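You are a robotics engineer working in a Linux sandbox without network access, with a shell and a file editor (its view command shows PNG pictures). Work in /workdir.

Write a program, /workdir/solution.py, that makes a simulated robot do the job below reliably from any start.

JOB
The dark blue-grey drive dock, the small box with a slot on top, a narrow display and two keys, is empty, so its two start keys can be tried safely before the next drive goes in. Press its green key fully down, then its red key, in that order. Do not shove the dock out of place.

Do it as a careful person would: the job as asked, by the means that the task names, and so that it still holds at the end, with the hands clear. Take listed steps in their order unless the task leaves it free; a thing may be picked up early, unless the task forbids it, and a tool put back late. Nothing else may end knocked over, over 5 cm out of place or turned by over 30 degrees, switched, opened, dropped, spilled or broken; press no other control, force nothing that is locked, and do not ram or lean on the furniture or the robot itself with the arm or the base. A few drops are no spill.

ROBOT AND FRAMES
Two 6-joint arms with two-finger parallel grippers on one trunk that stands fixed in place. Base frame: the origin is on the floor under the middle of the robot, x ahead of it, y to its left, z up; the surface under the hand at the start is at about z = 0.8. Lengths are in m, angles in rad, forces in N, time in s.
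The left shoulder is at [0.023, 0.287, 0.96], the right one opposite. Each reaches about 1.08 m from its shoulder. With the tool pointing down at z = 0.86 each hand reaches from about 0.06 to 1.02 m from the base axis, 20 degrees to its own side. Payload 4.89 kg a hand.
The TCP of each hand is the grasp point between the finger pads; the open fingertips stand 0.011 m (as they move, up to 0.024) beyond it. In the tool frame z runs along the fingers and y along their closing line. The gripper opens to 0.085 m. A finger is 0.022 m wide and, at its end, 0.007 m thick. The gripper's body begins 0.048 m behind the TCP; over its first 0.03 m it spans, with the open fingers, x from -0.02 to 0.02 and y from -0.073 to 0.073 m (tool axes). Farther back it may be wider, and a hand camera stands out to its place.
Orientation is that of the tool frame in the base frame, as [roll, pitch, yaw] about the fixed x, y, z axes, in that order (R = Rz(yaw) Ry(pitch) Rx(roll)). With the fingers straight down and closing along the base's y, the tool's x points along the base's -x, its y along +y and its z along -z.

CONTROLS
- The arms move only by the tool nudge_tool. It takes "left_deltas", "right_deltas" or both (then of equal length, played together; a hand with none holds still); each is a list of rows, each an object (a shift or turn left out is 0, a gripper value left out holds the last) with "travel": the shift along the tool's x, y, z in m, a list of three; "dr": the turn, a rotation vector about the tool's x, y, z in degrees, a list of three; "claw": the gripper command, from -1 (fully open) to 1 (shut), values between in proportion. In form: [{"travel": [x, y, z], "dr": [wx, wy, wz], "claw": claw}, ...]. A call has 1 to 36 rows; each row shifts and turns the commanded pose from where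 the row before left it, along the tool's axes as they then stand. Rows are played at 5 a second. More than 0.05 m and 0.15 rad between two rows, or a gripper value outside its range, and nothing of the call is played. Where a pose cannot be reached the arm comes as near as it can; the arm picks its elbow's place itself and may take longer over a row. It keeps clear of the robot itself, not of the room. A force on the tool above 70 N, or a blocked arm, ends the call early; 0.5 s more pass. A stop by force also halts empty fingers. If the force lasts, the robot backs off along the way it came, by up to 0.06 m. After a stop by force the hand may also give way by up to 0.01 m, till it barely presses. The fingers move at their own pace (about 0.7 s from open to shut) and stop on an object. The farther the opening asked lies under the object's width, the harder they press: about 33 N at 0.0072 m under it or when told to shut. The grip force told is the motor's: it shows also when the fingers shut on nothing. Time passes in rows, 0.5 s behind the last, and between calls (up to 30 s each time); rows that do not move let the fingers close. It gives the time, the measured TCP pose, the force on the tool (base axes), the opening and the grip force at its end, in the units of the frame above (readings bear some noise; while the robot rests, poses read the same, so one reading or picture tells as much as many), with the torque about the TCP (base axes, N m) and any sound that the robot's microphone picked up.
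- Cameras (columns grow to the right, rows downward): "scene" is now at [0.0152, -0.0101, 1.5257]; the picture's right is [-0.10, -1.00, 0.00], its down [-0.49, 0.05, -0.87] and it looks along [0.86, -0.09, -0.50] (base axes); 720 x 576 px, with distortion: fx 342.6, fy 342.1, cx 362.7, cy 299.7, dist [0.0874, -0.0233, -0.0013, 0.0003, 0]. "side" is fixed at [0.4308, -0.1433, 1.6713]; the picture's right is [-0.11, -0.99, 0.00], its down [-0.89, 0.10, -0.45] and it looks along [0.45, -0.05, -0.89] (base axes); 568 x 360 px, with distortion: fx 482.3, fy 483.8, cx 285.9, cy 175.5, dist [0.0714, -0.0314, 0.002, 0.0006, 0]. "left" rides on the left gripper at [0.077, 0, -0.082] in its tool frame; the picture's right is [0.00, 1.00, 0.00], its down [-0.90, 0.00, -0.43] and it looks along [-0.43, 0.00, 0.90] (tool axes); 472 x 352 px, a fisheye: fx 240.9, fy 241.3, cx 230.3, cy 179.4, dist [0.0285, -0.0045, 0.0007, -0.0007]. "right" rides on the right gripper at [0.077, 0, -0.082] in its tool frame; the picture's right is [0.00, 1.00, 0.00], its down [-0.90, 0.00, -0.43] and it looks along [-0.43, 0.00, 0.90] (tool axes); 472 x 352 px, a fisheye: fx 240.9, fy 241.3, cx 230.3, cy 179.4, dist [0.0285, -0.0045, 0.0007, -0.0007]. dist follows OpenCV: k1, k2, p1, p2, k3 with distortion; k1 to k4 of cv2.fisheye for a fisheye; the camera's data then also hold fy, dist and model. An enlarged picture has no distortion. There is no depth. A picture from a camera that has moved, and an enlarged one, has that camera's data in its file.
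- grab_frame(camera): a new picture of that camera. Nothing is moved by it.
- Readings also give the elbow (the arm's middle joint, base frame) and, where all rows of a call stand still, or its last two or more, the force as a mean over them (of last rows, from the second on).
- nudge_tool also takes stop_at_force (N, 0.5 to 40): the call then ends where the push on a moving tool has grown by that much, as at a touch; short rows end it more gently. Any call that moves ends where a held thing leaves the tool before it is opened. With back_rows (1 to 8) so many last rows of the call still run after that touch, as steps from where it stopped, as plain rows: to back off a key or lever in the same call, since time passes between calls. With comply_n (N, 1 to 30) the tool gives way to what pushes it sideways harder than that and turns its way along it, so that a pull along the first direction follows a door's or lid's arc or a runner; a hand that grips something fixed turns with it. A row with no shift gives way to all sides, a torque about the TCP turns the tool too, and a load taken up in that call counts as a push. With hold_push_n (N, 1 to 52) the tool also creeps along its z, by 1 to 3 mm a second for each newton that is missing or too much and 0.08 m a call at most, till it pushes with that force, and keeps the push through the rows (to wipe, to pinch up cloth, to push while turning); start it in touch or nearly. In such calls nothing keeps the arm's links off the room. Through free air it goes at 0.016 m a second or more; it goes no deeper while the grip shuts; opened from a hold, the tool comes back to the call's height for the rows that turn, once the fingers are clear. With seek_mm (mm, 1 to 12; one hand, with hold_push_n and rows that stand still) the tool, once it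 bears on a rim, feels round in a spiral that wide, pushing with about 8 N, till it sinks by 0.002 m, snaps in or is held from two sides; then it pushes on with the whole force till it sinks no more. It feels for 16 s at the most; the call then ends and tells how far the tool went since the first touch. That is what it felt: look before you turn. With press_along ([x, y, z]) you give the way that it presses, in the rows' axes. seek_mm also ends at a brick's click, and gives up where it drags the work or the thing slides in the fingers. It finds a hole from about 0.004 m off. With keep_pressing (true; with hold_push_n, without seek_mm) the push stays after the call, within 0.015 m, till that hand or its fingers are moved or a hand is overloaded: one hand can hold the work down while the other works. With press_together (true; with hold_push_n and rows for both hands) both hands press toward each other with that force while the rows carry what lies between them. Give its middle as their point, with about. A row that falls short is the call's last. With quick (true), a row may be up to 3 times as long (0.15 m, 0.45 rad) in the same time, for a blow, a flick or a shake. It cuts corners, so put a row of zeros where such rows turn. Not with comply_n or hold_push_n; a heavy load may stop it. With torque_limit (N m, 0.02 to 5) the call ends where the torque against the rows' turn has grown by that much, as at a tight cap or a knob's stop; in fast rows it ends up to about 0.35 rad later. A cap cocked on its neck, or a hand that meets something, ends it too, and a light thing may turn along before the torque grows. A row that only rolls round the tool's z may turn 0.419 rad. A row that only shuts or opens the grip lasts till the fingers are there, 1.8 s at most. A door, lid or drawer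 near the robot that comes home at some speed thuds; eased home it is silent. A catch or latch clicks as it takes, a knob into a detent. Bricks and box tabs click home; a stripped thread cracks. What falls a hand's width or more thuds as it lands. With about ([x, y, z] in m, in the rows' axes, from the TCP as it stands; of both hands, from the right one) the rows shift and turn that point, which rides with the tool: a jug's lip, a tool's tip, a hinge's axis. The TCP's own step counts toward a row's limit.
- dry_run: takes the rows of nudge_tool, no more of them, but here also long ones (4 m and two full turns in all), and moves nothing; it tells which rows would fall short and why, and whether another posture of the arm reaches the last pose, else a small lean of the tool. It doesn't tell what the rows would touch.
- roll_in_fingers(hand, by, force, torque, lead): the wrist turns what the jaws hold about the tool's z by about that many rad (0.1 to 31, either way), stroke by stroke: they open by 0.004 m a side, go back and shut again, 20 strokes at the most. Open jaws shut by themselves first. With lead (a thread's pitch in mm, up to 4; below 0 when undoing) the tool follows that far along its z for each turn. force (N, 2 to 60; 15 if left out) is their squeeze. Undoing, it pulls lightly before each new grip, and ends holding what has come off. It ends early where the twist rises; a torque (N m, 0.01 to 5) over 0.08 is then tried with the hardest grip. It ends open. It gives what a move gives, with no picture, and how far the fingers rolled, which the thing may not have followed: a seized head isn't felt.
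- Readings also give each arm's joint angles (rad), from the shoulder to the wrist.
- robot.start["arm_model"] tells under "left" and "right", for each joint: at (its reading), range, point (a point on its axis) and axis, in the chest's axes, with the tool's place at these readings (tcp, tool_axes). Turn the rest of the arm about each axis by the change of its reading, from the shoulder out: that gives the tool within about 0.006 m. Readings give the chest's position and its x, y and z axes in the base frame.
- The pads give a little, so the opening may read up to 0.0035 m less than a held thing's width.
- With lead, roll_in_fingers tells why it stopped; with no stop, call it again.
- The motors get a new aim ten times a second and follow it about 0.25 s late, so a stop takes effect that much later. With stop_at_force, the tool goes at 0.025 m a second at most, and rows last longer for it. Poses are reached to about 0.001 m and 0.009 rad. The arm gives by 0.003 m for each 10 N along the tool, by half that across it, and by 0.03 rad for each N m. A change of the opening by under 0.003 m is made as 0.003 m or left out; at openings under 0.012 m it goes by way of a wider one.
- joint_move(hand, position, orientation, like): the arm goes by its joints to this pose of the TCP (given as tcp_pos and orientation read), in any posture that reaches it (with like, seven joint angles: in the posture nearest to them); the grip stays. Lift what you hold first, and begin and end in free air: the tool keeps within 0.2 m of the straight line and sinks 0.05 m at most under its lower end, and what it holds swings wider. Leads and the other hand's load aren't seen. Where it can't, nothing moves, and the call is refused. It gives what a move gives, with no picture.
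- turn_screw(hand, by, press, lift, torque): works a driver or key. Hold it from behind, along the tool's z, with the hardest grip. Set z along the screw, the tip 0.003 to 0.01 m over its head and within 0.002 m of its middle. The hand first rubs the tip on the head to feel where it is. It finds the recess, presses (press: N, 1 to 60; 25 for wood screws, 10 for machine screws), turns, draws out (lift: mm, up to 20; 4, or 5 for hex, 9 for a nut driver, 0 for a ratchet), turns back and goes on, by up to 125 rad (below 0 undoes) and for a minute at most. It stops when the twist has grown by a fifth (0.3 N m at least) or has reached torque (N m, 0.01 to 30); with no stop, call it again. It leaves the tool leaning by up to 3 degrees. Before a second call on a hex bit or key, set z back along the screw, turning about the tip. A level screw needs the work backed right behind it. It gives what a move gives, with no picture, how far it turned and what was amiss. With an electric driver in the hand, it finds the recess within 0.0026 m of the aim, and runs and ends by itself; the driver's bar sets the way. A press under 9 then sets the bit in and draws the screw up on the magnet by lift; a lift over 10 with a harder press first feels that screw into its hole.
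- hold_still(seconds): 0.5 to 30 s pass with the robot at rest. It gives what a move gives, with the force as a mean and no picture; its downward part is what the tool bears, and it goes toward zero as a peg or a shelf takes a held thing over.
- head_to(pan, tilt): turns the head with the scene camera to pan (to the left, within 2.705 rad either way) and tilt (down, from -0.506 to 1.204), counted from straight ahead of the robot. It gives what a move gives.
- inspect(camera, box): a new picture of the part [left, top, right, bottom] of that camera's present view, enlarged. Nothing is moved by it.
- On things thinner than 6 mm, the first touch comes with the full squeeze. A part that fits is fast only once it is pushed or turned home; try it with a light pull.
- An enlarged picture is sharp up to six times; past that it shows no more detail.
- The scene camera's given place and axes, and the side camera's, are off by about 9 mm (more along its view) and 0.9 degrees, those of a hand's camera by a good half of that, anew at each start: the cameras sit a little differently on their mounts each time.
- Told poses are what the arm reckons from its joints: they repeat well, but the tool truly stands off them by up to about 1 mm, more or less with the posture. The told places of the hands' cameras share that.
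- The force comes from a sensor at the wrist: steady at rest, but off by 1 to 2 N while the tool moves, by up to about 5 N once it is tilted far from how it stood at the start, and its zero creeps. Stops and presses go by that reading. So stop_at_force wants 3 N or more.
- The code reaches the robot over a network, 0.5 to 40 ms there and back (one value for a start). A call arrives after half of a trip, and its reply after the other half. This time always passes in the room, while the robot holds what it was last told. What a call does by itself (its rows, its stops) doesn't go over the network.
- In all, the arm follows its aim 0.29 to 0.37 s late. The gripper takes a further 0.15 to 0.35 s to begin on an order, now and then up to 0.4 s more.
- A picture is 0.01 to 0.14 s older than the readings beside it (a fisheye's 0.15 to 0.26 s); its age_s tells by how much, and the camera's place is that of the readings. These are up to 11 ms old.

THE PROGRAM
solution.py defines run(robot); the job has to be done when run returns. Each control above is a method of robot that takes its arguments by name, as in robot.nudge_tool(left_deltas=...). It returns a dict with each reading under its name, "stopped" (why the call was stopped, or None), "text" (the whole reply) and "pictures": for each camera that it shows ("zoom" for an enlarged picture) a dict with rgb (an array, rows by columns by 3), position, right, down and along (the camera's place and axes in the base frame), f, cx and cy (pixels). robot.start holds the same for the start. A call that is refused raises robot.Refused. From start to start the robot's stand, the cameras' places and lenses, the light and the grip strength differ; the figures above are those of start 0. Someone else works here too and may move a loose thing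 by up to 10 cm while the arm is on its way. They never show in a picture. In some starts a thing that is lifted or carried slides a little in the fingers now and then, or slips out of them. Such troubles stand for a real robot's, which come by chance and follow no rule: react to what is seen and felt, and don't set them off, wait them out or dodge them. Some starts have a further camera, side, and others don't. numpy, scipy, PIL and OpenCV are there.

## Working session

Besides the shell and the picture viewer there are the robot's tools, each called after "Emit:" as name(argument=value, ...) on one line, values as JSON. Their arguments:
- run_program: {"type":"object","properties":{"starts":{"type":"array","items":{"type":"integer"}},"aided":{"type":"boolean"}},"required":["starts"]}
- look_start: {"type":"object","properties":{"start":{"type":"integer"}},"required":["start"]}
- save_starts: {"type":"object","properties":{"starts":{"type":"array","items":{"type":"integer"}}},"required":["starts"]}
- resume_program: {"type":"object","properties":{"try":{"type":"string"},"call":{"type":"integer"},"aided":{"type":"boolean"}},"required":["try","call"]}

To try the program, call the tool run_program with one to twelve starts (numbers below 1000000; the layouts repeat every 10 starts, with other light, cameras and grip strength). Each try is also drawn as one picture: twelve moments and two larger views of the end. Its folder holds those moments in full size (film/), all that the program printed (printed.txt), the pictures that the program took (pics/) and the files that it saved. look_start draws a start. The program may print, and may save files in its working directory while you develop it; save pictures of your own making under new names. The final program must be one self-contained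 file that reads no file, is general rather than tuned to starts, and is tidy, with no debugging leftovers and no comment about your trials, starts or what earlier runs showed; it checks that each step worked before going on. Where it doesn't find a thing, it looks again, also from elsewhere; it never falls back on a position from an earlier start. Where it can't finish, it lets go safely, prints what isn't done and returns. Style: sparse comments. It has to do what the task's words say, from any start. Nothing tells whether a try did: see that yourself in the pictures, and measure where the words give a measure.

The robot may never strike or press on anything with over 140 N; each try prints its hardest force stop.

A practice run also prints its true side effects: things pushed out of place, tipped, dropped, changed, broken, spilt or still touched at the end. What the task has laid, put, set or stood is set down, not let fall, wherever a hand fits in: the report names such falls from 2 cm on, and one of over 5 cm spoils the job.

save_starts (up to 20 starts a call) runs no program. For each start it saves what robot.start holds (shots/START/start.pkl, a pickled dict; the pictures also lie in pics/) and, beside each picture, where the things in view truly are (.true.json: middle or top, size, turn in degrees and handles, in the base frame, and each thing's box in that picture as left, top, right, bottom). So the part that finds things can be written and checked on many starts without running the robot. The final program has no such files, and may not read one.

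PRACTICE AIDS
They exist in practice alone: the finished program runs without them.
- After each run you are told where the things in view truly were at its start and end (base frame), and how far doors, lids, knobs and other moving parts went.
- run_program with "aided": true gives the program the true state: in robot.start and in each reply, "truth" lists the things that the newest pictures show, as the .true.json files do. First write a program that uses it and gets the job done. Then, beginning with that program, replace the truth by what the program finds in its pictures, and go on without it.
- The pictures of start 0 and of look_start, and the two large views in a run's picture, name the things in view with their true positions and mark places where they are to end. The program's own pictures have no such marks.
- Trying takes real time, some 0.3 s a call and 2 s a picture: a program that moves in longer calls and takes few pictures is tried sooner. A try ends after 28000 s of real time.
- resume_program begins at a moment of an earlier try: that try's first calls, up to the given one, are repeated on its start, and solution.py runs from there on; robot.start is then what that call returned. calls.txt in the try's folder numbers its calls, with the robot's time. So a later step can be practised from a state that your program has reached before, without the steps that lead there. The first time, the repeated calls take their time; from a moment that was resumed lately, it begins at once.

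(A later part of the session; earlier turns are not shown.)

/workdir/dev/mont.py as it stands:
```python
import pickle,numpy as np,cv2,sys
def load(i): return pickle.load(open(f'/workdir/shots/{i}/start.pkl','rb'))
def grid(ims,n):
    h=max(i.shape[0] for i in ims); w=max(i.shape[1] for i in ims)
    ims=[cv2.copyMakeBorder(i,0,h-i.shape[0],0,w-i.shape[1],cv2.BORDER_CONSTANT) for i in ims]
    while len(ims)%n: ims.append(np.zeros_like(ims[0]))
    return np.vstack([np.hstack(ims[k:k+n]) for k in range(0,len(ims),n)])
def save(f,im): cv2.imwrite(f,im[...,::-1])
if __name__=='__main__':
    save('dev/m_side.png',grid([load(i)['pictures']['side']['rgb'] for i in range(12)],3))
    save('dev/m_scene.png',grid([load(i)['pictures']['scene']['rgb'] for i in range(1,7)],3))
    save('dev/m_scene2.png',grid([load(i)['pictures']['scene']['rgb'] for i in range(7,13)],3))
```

View /workdir/dev/z.png

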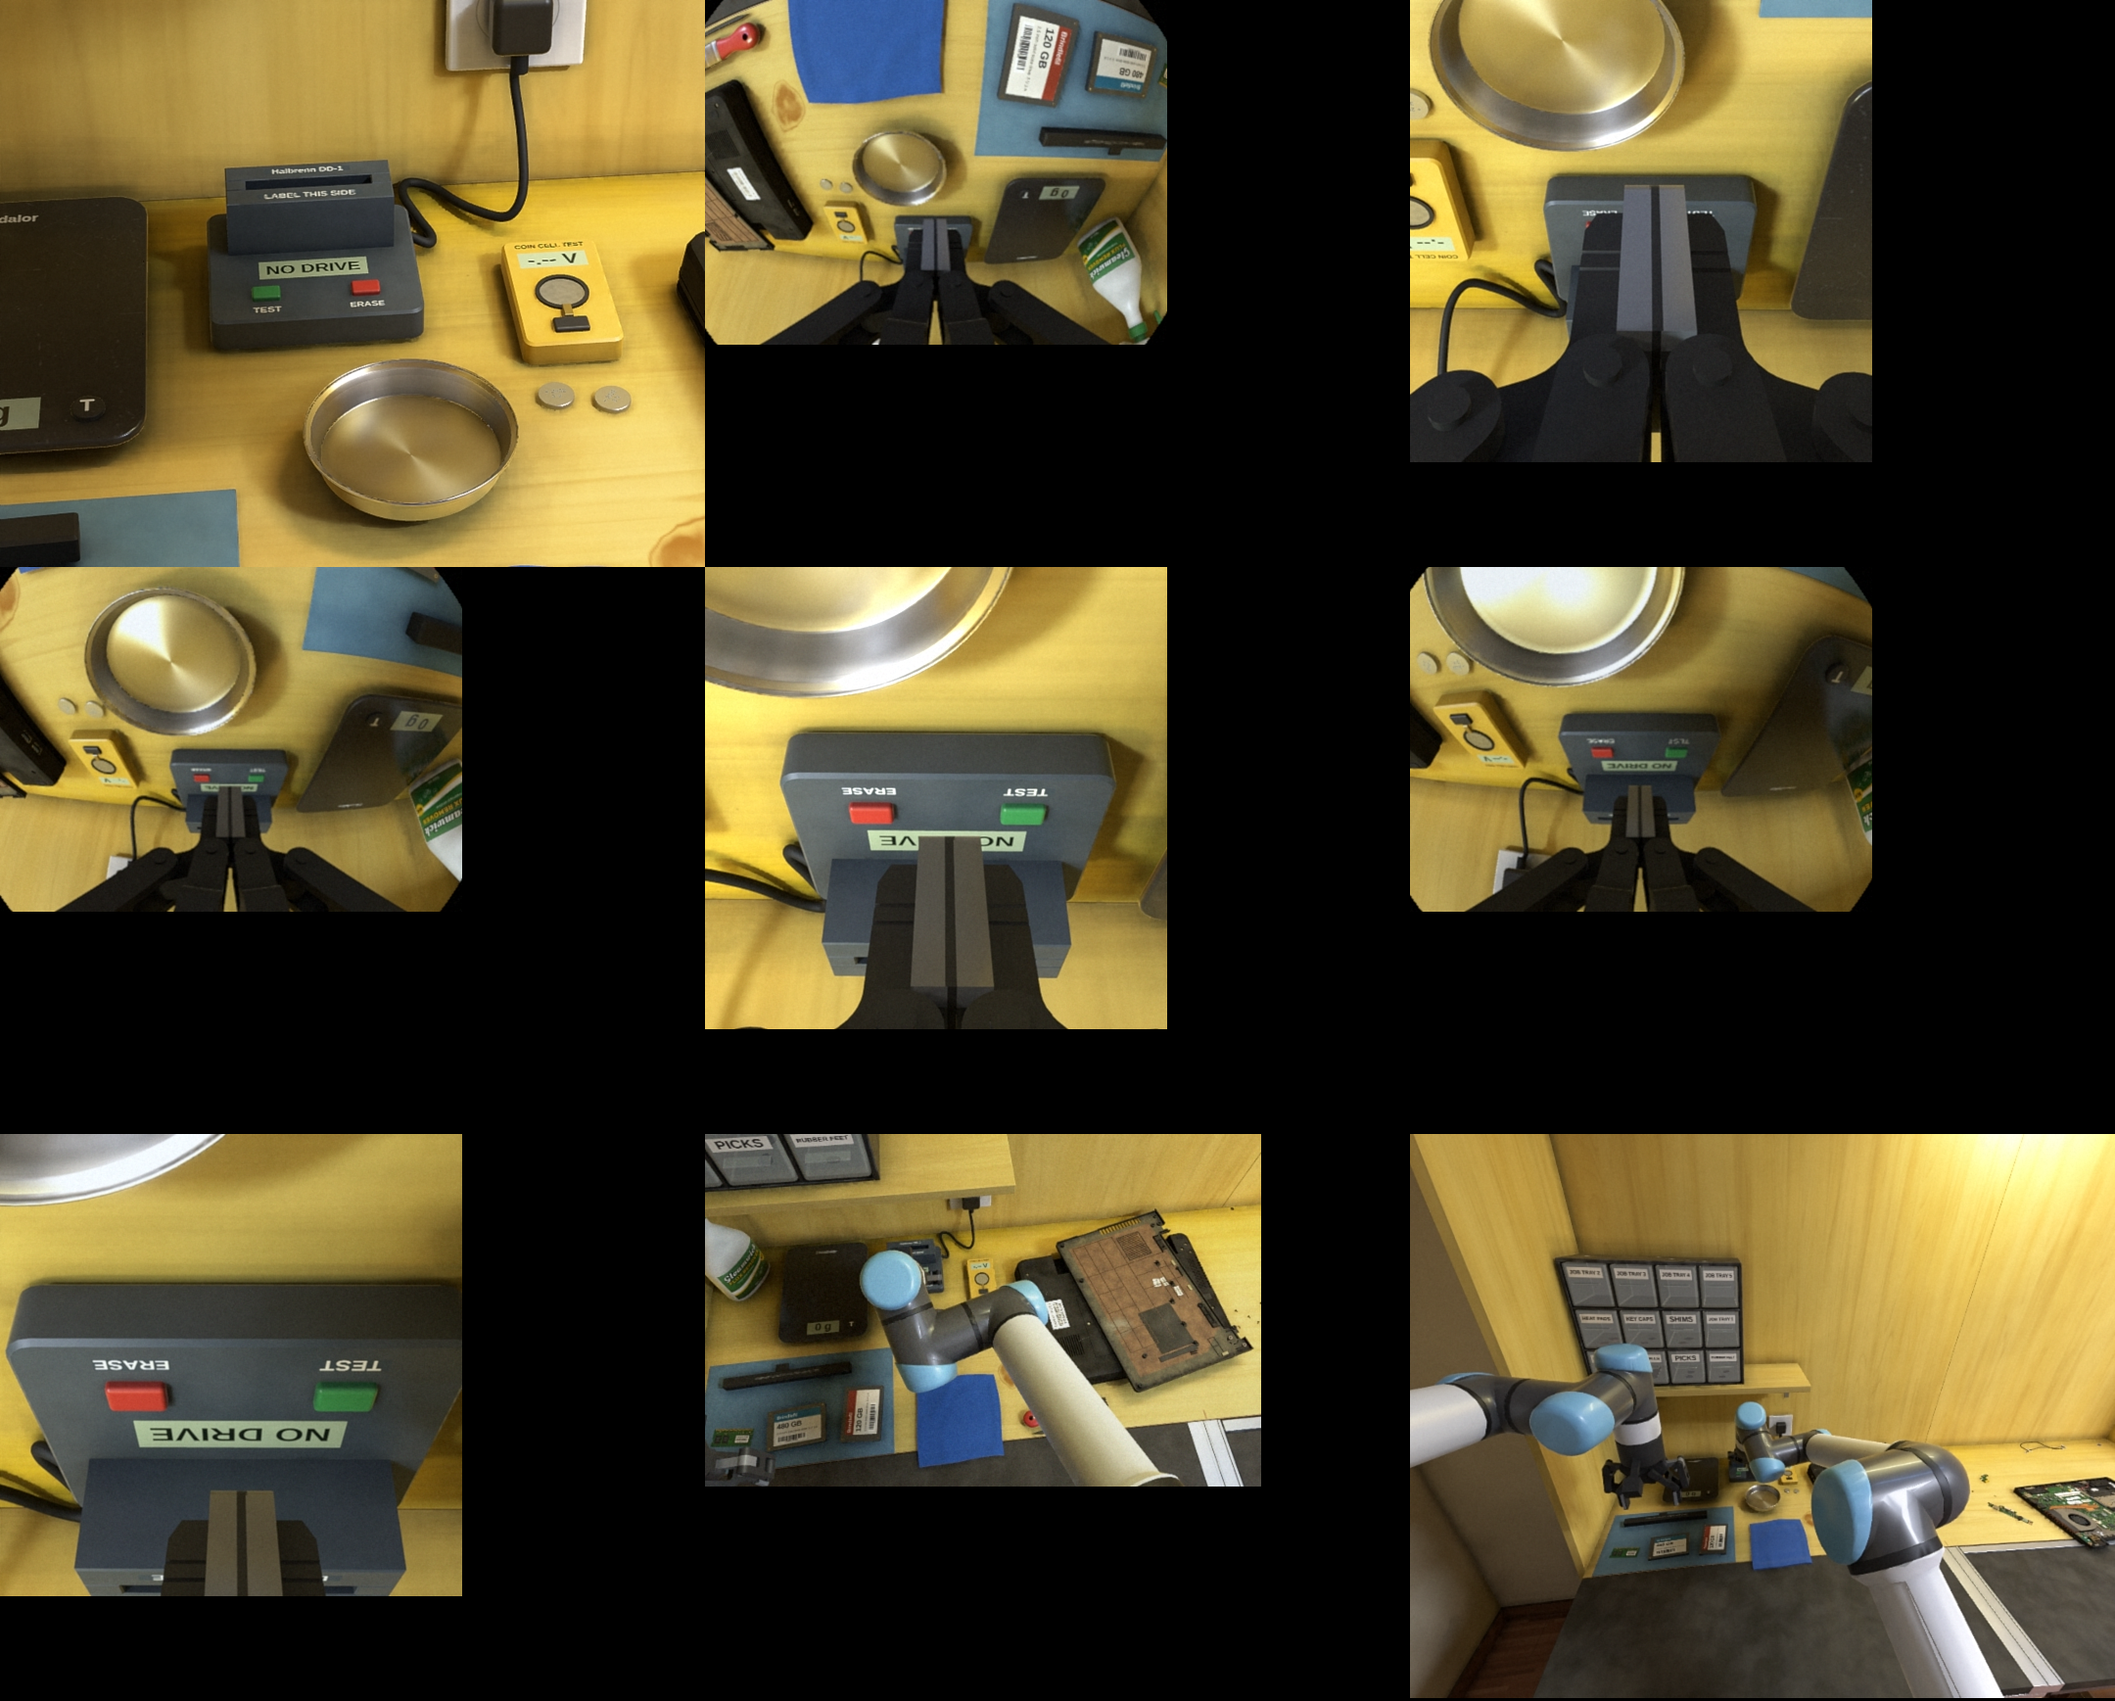

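View /workdir/runs/002_start0/film.png

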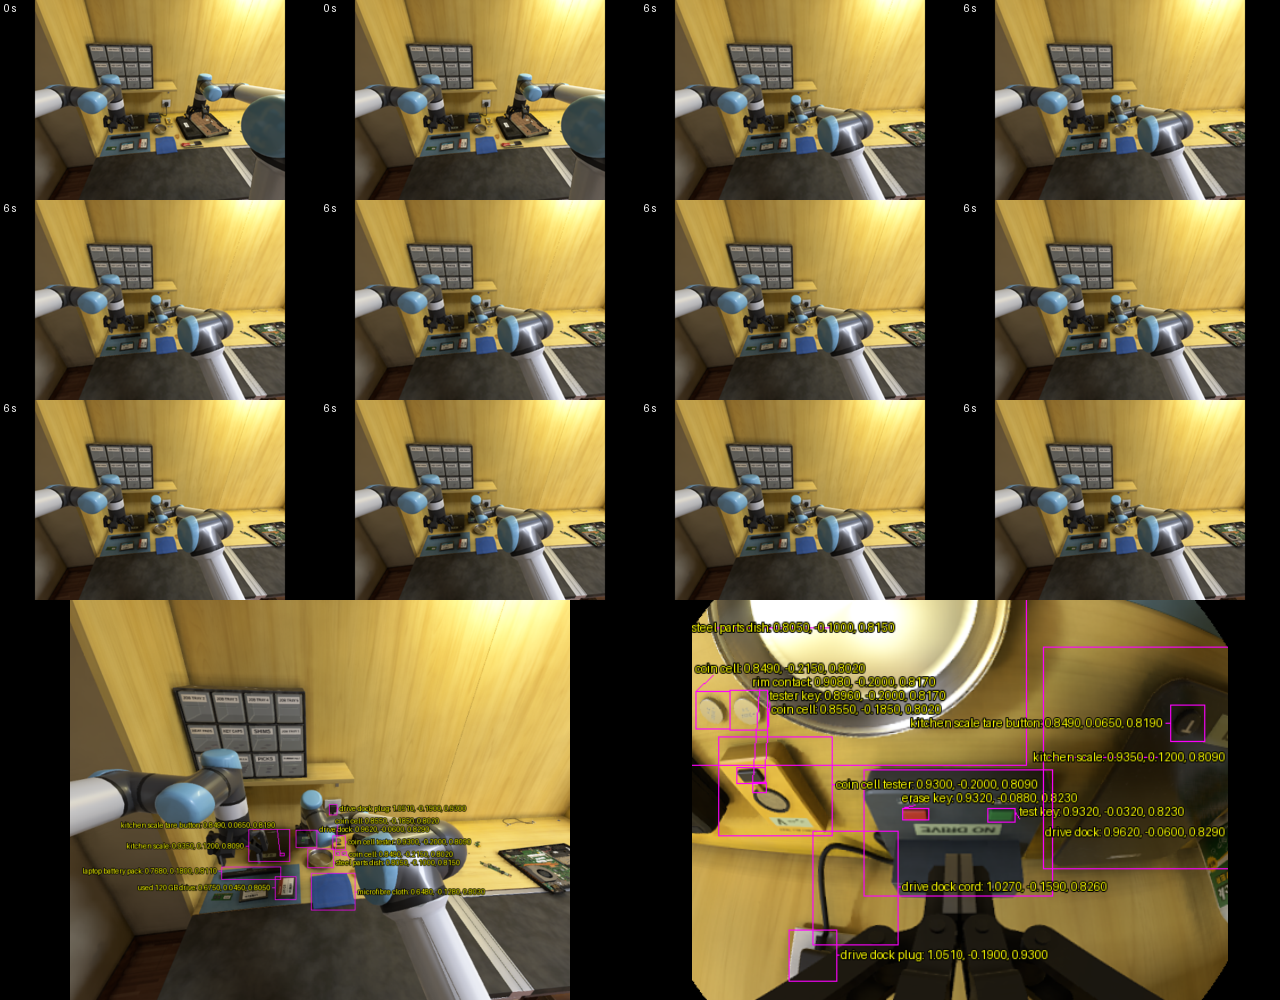

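```bash
cd /workdir; cat > solution.py <<'E'
import numpy as np, pickle
from scipy.spatial.transform import Rotation as Rot

def tool(tilt, yaw):
    return (Rot.from_euler('z', yaw, degrees=True) * Rot.from_euler('y', 180 - tilt, degrees=True))

def rows_to(st, hand, p, R, claw, step=0.025):
    p0 = np.array(st[hand + '_tcp_pos']); R0 = Rot.from_euler('xyz', st[hand + '_orientation'])
    rv = (R0.inv() * R).as_rotvec()
    n = int(max(np.linalg.norm(p - p0) / step, np.linalg.norm(rv) / 0.08, 1)) + 1
    return [dict(travel=(R0 * Rot.from_rotvec(rv * i / n)).inv().apply((p - p0) / n).tolist(), dr=np.degrees(rv / n).tolist(), claw=claw) for i in range(n)]

def run(robot):
    st = robot.start
    T = {t['name']: np.array(t['centre']) for t in st['truth'] if 'key' in t['name']}
    g, r = T['test key'], T['erase key']
    m = (g + r) / 2
    log = []
    hand = 'right' if m[1] < 0 else 'left'
    R = tool(30, 0)
    tip = np.array([0.011, 0, 0.020])
    def go(p, R, step=0.025, **kw):
        nonlocal st
        st = robot.nudge_tool(**{hand + '_deltas': rows_to(st, hand, p - R.apply(tip), R, 1, step)}, **kw); log.append(st)
        show()
    def show():
        print(st['time'], st['stopped'], st[hand + '_tcp_pos'], st[hand + '_orientation'], st[hand + '_contact_force'], st[hand + '_moment'], [l for l in st['text'].split('\n') if not l.startswith(('left', 'right', 'chest', 'head', 'time'))], [(t['name'], t['now']) for t in st.get('truth', []) if 'key' in t['name'] and 'now' in t])
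    def rel(d, n=1, still=2, **kw):
        nonlocal st
        R0 = Rot.from_euler('xyz', st[hand + '_orientation'])
        st = robot.nudge_tool(**{hand + '_deltas': [dict(travel=R0.inv().apply(np.array(d) / n).tolist())] * n + [dict(travel=[0, 0, 0])] * still}, **kw); log.append(st)
        show()
    def pic():
        log.append(robot.inspect(camera=hand, box=[150, 140, 310, 280]))
        print([(t['name'], t['now']) for t in log[-1].get('truth', []) if 'key' in t['name'] and 'now' in t])
    go(m + (-0.2, 0, 0.14), tool(15, 0))
    go(m + (-0.04, 0, 0.06), R)
    go(m + (0, 0, 0.015), R)
    rel([0, 0, -0.03], 20, 0, stop_at_force=3)
    rel([0, 0, 0], 1)
    pic()
    rel([0, 0, 0.02], 2)
    go(g + (0, 0, 0.02), R)
    pic()
    go(g + (0, 0, 0.008), R)
    for i in range(30):
        rel([0, 0, -0.0007])
        if i % 4 == 3: pic()
        if st[hand + '_contact_force'][2] > 12: break
    pic()
    rel([0, 0, 0.025], 2)
    pic()
    go(r + (0, 0, 0.02), R)
    rel([0, 0, -0.03], 20, 0, stop_at_force=8)
    rel([0, 0, 0], 1)
    pic()
    rel([0, 0, 0.025], 2)
    pic()
    go(m + (-0.04, 0, 0.06), R)
    pic()
    pickle.dump(log, open('log.pkl', 'wb'))
E
```

```text
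(no output)
```

Emit:
run_program(starts=[0], aided=true)

```text
start 0: the program ran to its end; ended at 49 s after 47 calls; force stops 0; side effects: none; picture: runs/003_start0/film.png
truly, at the start (base frame, m): test key middle [0.932, -0.032, 0.823], slid to -0.0 (shut 0.0, open 0.002); erase key middle [0.932, -0.088, 0.823], slid to -0.0 (shut 0.0, open 0.002); dust brush middle [0.635, -0.325, 0.808], turned -86.0 degrees; nylon spudger middle [0.607, -0.331, 0.802], turned -89.0 degrees; old laptop middle [0.831, -0.471, 0.823], turned -85.0 degrees; 480 GB drive middle [0.665, 0.16, 0.805], turned -86.0 degrees; microfibre cloth middle [0.648, -0.128, 0.803], its own corners [[0.571, -0.052, 0.803], [0.574, -0.2, 0.803], [0.722, -0.2, 0.803], [0.719, -0.053, 0.803]], 100% lying open; old laptop lid middle [0.83, -0.471, 0.804], turned to -0.0 degrees (shut 0.0, open 130.0); antistatic pad middle [0.7, 0.16, 0.801], turned -90.0 degrees; used 120 GB drive middle [0.675, 0.045, 0.805], turned -4.0 degrees; bottom cover middle [0.844, -0.519, 0.843], turned -165.0 degrees; 8 GB memory module middle [0.66, 0.27, 0.803], turned -96.0 degrees; coin cell middle [0.849, -0.215, 0.802], turned -40.0 degrees; coin cell middle [0.855, -0.185, 0.802], turned -90.0 degrees; laptop battery pack middle [0.768, 0.18, 0.811], turned -88.0 degrees; tester key middle [0.896, -0.2, 0.817], slid to -0.0 (shut 0.0, open 0.002)
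truly, at the end (base frame, m): test key middle [0.932, -0.032, 0.823], slid to -0.0 (shut 0.0, open 0.002); erase key middle [0.932, -0.088, 0.823], slid to -0.0 (shut 0.0, open 0.002); drive dock middle [0.962, -0.06, 0.829], turned -90.0 degrees; steel parts dish middle [0.805, -0.1, 0.815], turned -90.0 degrees; kitchen scale tare button middle [0.849, 0.065, 0.819], slid to -0.0 (shut 0.0, open 0.002); tester key middle [0.896, -0.2, 0.817], slid to -0.0 (shut 0.0, open 0.002); rim contact middle [0.908, -0.2, 0.817], slid to -0.0 (shut 0.0, open 0.008); coin cell middle [0.855, -0.185, 0.802], turned -90.0 degrees; coin cell tester middle [0.93, -0.2, 0.809], turned -90.0 degrees; drive dock cord middle [1.027, -0.159, 0.826]; coin cell middle [0.849, -0.215, 0.802], turned -40.0 degrees; drive dock plug middle [1.051, -0.19, 0.93], turned -90.0 degrees; kitchen scale middle [0.935, 0.12, 0.809], turned -90.0 degrees; used 120 GB drive middle [0.675, 0.045, 0.805], turned -4.0 degrees; microfibre cloth middle [0.648, -0.128, 0.803], its own corners [[0.571, -0.052, 0.803], [0.574, -0.2, 0.803], [0.722, -0.2, 0.803], [0.719, -0.053, 0.803]], 100% lying open; spare rubber foot middle [0.928, 0.005, 1.173], turned -90.0 degrees
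truly, parts that move: test key slides from 0 (shut) to 2 (open) mm: -0 at the start, -0 to 2 on the way, -0 at the end; erase key slides from 0 (shut) to 2 (open) mm: -0 at the start, -0 to 1.9 on the way, -0 at the end; old laptop lid turns from 0 (shut) to 130 (open) degrees: -0 at the start, -0 to -0 on the way, -0 at the end; tester key slides from 0 (shut) to 2 (open) mm: -0 at the start, -0 to -0 on the way, -0 at the end; kitchen scale tare button slides from 0 (shut) to 2 (open) mm: -0 at the start, -0 to -0 on the way, -0 at the end; rim contact slides from 0 (shut) to 8 (open) mm: -0 at the start, -0 to -0 on the way, -0 at the end
84] [3.138, 0.532, -3.136] [-1.2, -1.8, 9.2] [0.11, -0.09, 0.06] [] [('test key', 0.002), ('erase key', -0.0), ('tester key', -0.0)]
35.0 None [0.9308, -0.0324, 0.8484] [3.138, 0.532, -3.136] [-1.1, -2.0, 10.6] [0.09, -0.02, 0.07] [] [('test key', 0.002), ('erase key', -0.0), ('tester key', -0.0)]
36.2 None [0.9308, -0.0324, 0.8484] [3.136, 0.534, -3.137] [-1.5, -1.9, 11.8] [0.06, -0.06, 0.05] [] [('test key', 0.002), ('erase key', -0.0), ('tester key', -0.0)]
37.4 None [0.9308, -0.0324, 0.8484] [3.136, 0.534, -3.137] [-1.5, -2.0, 12.0] [0.08, -0.03, 0.06] [] [('test key', 0.002), ('erase key', -0.0), ('tester key', -0.0)]
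[('test key', 0.002), ('erase key', -0.0), ('tester key', -0.0)]
38.6 None [0.9308, -0.0324, 0.8483] [3.136, 0.534, -3.137] [-1.9, -2.3, 13.3] [0.09, -0.03, 0.06] [] [('test key', 0.002), ('erase key', -0.0), ('tester key', -0.0)]
[('test key', 0.002), ('erase key', -0.0), ('tester key', -0.0)]
40.0 None [0.9305, -0.0325, 0.8643] [3.138, 0.526, -3.136] [-0.4, 0.0, -1.3] [0.01, -0.14, -0.02] [] [('test key', -0.0), ('erase key', -0.0), ('tester key', -0.0)]
[('test key', -0.0), ('erase key', -0.0), ('tester key', -0.0)]
41.2 None [0.9321, -0.0881, 0.8657] [3.136, 0.527, 3.14] [-0.4, 0.6, -2.4] [-0.07, -0.2, -0.04] [] [('test key', -0.0), ('erase key', -0.0), ('tester key', -0.0)]
44.9 stopped in row 16 (right hand): the force on the tool changed by as much as was asked; the commanded pose now lies on the row's line, as far along as the tool got [0.9314, -0.0876, 0.8489] [3.138, 0.527, 3.14] [0.0, 0.0, 0.8] [0.01, -0.17, 0.01] ['heard: click', "stopped in row 16 (right hand): the force on the tool changed by as much as was asked; the commanded pose now lies on the row's line, as far along as the tool got"] [('test key', -0.0), ('erase key', 0.0019), ('tester key', -0.0)]
46.0 None [0.9314, -0.0876, 0.8491] [3.138, 0.527, 3.14] [-0.1, 0.0, 1.0] [0.0, -0.17, 0.01] [] [('test key', -0.0), ('erase key', 0.0017), ('tester key', -0.0)]
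[('test key', -0.0), ('erase key', 0.0017), ('tester key', -0.0)]
47.5 None [0.9314, -0.0875, 0.873] [3.138, 0.525, 3.14] [-0.9, -0.9, -1.2] [0.09, -0.2, 0.07] [] [('test key', -0.0), ('erase key', -0.0), ('tester key', -0.0)]
[('test key', -0.0), ('erase key', -0.0), ('tester key', -0.0)]
48.6 None [0.8918, -0.0603, 0.9055] [-3.134, 0.525, -3.14] [0.0, 0.1, -0.6] [-0.02, -0.02, 0.01] [] [('test key', -0.0), ('erase key', -0.0), ('tester key', -0.0)]
[('test key', -0.0), ('erase key', -0.0), ('tester key', -0.0)]
```

```bash
cd /workdir/runs/003_start0; cut -c1-260 printed.txt | sed "s/, ('tester key', -0.0)//"; cd /workdir/dev; python3 -c "
from mont import *
import glob
fs=sorted(glob.glob('../runs/003_start0/pics/*zoom.png'))
print(fs)
save('z.png',grid([cv2.imread(f)[...,::-1] for f in fs],4))"
```

```text
3.0 None [0.7372, -0.0589, 0.9856] [-3.14, 0.258, -3.14] [-0.7, -0.2, -0.8] [0.03, -0.1, -0.02] [] [('test key', -0.0), ('erase key', -0.0)]
5.0 None [0.8924, -0.0609, 0.9065] [3.138, 0.523, 3.138] [-0.9, -0.5, -0.7] [0.06, -0.14, 0.03] [] [('test key', -0.0), ('erase key', -0.0)]
6.2 None [0.9312, -0.0599, 0.8604] [3.138, 0.523, 3.138] [-0.8, -0.4, -0.3] [0.05, -0.12, 0.02] [] [('test key', -0.0), ('erase key', -0.0)]
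8.9 stopped in row 11 (right hand): the force on the tool changed by as much as was asked; the commanded pose now lies on the row's line, as far along as the tool got [0.9316, -0.06, 0.8478] [3.138, 0.525, 3.138] [-0.8, -0.6, -0.3] [0.07, -0.18, 0.04] ["stoppe
10.1 None [0.9316, -0.06, 0.8478] [3.138, 0.525, 3.138] [-1.0, -0.6, -0.5] [0.06, -0.17, 0.05] [] [('test key', -0.0), ('erase key', -0.0)]
[('test key', -0.0), ('erase key', -0.0)]
11.5 None [0.9316, -0.0601, 0.8678] [3.138, 0.525, 3.138] [-1.5, 0.4, -1.6] [-0.04, -0.31, -0.03] [] [('test key', -0.0), ('erase key', -0.0)]
12.5 None [0.9313, -0.0316, 0.865] [-3.134, 0.523, -3.14] [-0.3, 0.0, -0.3] [0.0, -0.07, 0.03] [] [('test key', -0.0), ('erase key', -0.0)]
[('test key', -0.0), ('erase key', -0.0)]
13.5 None [0.932, -0.0326, 0.8538] [3.138, 0.525, -3.136] [-0.7, -0.9, -0.4] [0.09, -0.11, 0.08] [] [('test key', -0.0), ('erase key', -0.0)]
14.7 None [0.932, -0.0326, 0.8541] [3.138, 0.527, -3.136] [-0.7, -0.7, -0.6] [0.06, -0.13, 0.08] [] [('test key', -0.0), ('erase key', -0.0)]
15.9 None [0.9321, -0.0325, 0.853] [3.138, 0.525, -3.136] [-0.3, -1.1, -0.8] [0.14, -0.09, 0.12] [] [('test key', -0.0), ('erase key', -0.0)]
17.1 None [0.9321, -0.0325, 0.8521] [3.138, 0.525, -3.136] [-0.4, -0.6, -0.2] [0.06, -0.06, 0.05] [] [('test key', -0.0), ('erase key', -0.0)]
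18.2 None [0.932, -0.0324, 0.8511] [3.138, 0.525, -3.136] [-0.6, -0.4, -0.3] [0.05, -0.07, 0.03] [] [('test key', -0.0), ('erase key', -0.0)]
[('test key', -0.0), ('erase key', -0.0)]
19.5 None [0.932, -0.0324, 0.8511] [3.138, 0.525, -3.136] [-0.6, -0.2, -0.4] [0.02, -0.09, 0.02] [] [('test key', -0.0), ('erase key', -0.0)]
20.6 None [0.9309, -0.0327, 0.8505] [3.138, 0.527, -3.136] [-0.3, -0.6, 0.2] [0.04, -0.11, 0.03] [] [('test key', 0.0004), ('erase key', -0.0)]
21.8 None [0.931, -0.0324, 0.8497] [3.138, 0.527, -3.136] [0.2, -0.5, 0.7] [0.05, -0.08, 0.02] [] [('test key', 0.0011), ('erase key', -0.0)]
23.0 None [0.931, -0.0324, 0.8492] [3.138, 0.527, -3.136] [0.4, -0.5, 1.1] [0.08, -0.06, 0.04] ['heard: click'] [('test key', 0.0016), ('erase key', -0.0)]
[('test key', 0.0016), ('erase key', -0.0)]
24.2 None [0.931, -0.0324, 0.8488] [3.138, 0.527, -3.136] [0.4, -0.6, 1.6] [0.09, -0.09, 0.04] [] [('test key', 0.002), ('erase key', -0.0)]
25.4 None [0.931, -0.0324, 0.8487] [3.138, 0.527, -3.136] [0.4, -0.5, 2.2] [0.08, -0.09, 0.04] [] [('test key', 0.002), ('erase key', -0.0)]
26.6 None [0.9309, -0.0324, 0.8487] [3.138, 0.529, -3.136] [0.4, -0.9, 3.6] [0.09, -0.06, 0.05] [] [('test key', 0.002), ('erase key', -0.0)]
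27.8 None [0.9309, -0.0324, 0.8486] [3.138, 0.529, -3.136] [0.0, -1.2, 5.2] [0.1, -0.06, 0.06] [] [('test key', 0.002), ('erase key', -0.0)]
[('test key', 0.002), ('erase key', -0.0)]
29.0 None [0.9309, -0.0324, 0.8485] [3.138, 0.531, -3.136] [-0.1, -1.3, 6.5] [0.09, -0.03, 0.06] [] [('test key', 0.002), ('erase key', -0.0)]
30.2 None [0.9309, -0.0324, 0.8485] [3.138, 0.531, -3.136] [-0.4, -1.2, 6.4] [0.08, -0.08, 0.05] [] [('test key', 0.002), ('erase key', -0.0)]
31.4 None [0.9309, -0.0324, 0.8485] [3.138, 0.531, -3.136] [-0.3, -1.6, 7.6] [0.12, -0.04, 0.07] [] [('test key', 0.002), ('erase key', -0.0)]
32.6 None [0.9308, -0.0324, 0.8484] [3.138, 0.532, -3.136] [-0.8, -1.6, 9.6] [0.07, -0.03, 0.04] [] [('test key', 0.002), ('erase key', -0.0)]
[('test key', 0.002), ('erase key', -0.0)]
33.8 None [0.9308, -0.0324, 0.8484] [3.138, 0.532, -3.136] [-1.2, -1.8, 9.2] [0.11, -0.09, 0.06] [] [('test key', 0.002), ('erase key', -0.0)]
35.0 None [0.9308, -0.0324, 0.8484] [3.138, 0.532, -3.136] [-1.1, -2.0, 10.6] [0.09, -0.02, 0.07] [] [('test key', 0.002), ('erase key', -0.0)]
36.2 None [0.9308, -0.0324, 0.8484] [3.136, 0.534, -3.137] [-1.5, -1.9, 11.8] [0.06, -0.06, 0.05] [] [('test key', 0.002), ('erase key', -0.0)]
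37.4 None [0.9308, -0.0324, 0.8484] [3.136, 0.534, -3.137] [-1.5, -2.0, 12.0] [0.08, -0.03, 0.06] [] [('test key', 0.002), ('erase key', -0.0)]
[('test key', 0.002), ('erase key', -0.0)]
38.6 None [0.9308, -0.0324, 0.8483] [3.136, 0.534, -3.137] [-1.9, -2.3, 13.3] [0.09, -0.03, 0.06] [] [('test key', 0.002), ('erase key', -0.0)]
[('test key', 0.002), ('erase key', -0.0)]
40.0 None [0.9305, -0.0325, 0.8643] [3.138, 0.526, -3.136] [-0.4, 0.0, -1.3] [0.01, -0.14, -0.02] [] [('test key', -0.0), ('erase key', -0.0)]
[('test key', -0.0), ('erase key', -0.0)]
41.2 None [0.9321, -0.0881, 0.8657] [3.136, 0.527, 3.14] [-0.4, 0.6, -2.4] [-0.07, -0.2, -0.04] [] [('test key', -0.0), ('erase key', -0.0)]
44.9 stopped in row 16 (right hand): the force on the tool changed by as much as was asked; the commanded pose now lies on the row's line, as far along as the tool got [0.9314, -0.0876, 0.8489] [3.138, 0.527, 3.14] [0.0, 0.0, 0.8] [0.01, -0.17, 0.01] ['heard: 
46.0 None [0.9314, -0.0876, 0.8491] [3.138, 0.527, 3.14] [-0.1, 0.0, 1.0] [0.0, -0.17, 0.01] [] [('test key', -0.0), ('erase key', 0.0017)]
[('test key', -0.0), ('erase key', 0.0017)]
47.5 None [0.9314, -0.0875, 0.873] [3.138, 0.525, 3.14] [-0.9, -0.9, -1.2] [0.09, -0.2, 0.07] [] [('test key', -0.0), ('erase key', -0.0)]
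[('test key', -0.0), ('erase key', -0.0)]
48.6 None [0.8918, -0.0603, 0.9055] [-3.134, 0.525, -3.14] [0.0, 0.1, -0.6] [-0.02, -0.02, 0.01] [] [('test key', -0.0), ('erase key', -0.0)]
[('test key', -0.0), ('erase key', -0.0)]
['../runs/003_start0/pics/008_zoom.png', '../runs/003_start0/pics/011_zoom.png', '../runs/003_start0/pics/018_zoom.png', '../runs/003_start0/pics/024_zoom.png', '../runs/003_start0/pics/030_zoom.png', '../runs/003_start0/pics/035_zoom.png', '../runs/003_start0/pics/041_zoom.png', '../runs/003_start0/pics/043_zoom.png', '../runs/003_start0/pics/046_zoom.png', '../runs/003_start0/pics/051_zoom.png', '../runs/003_start0/pics/053_zoom.png', '../runs/003_start0/pics/055_zoom.png']
```

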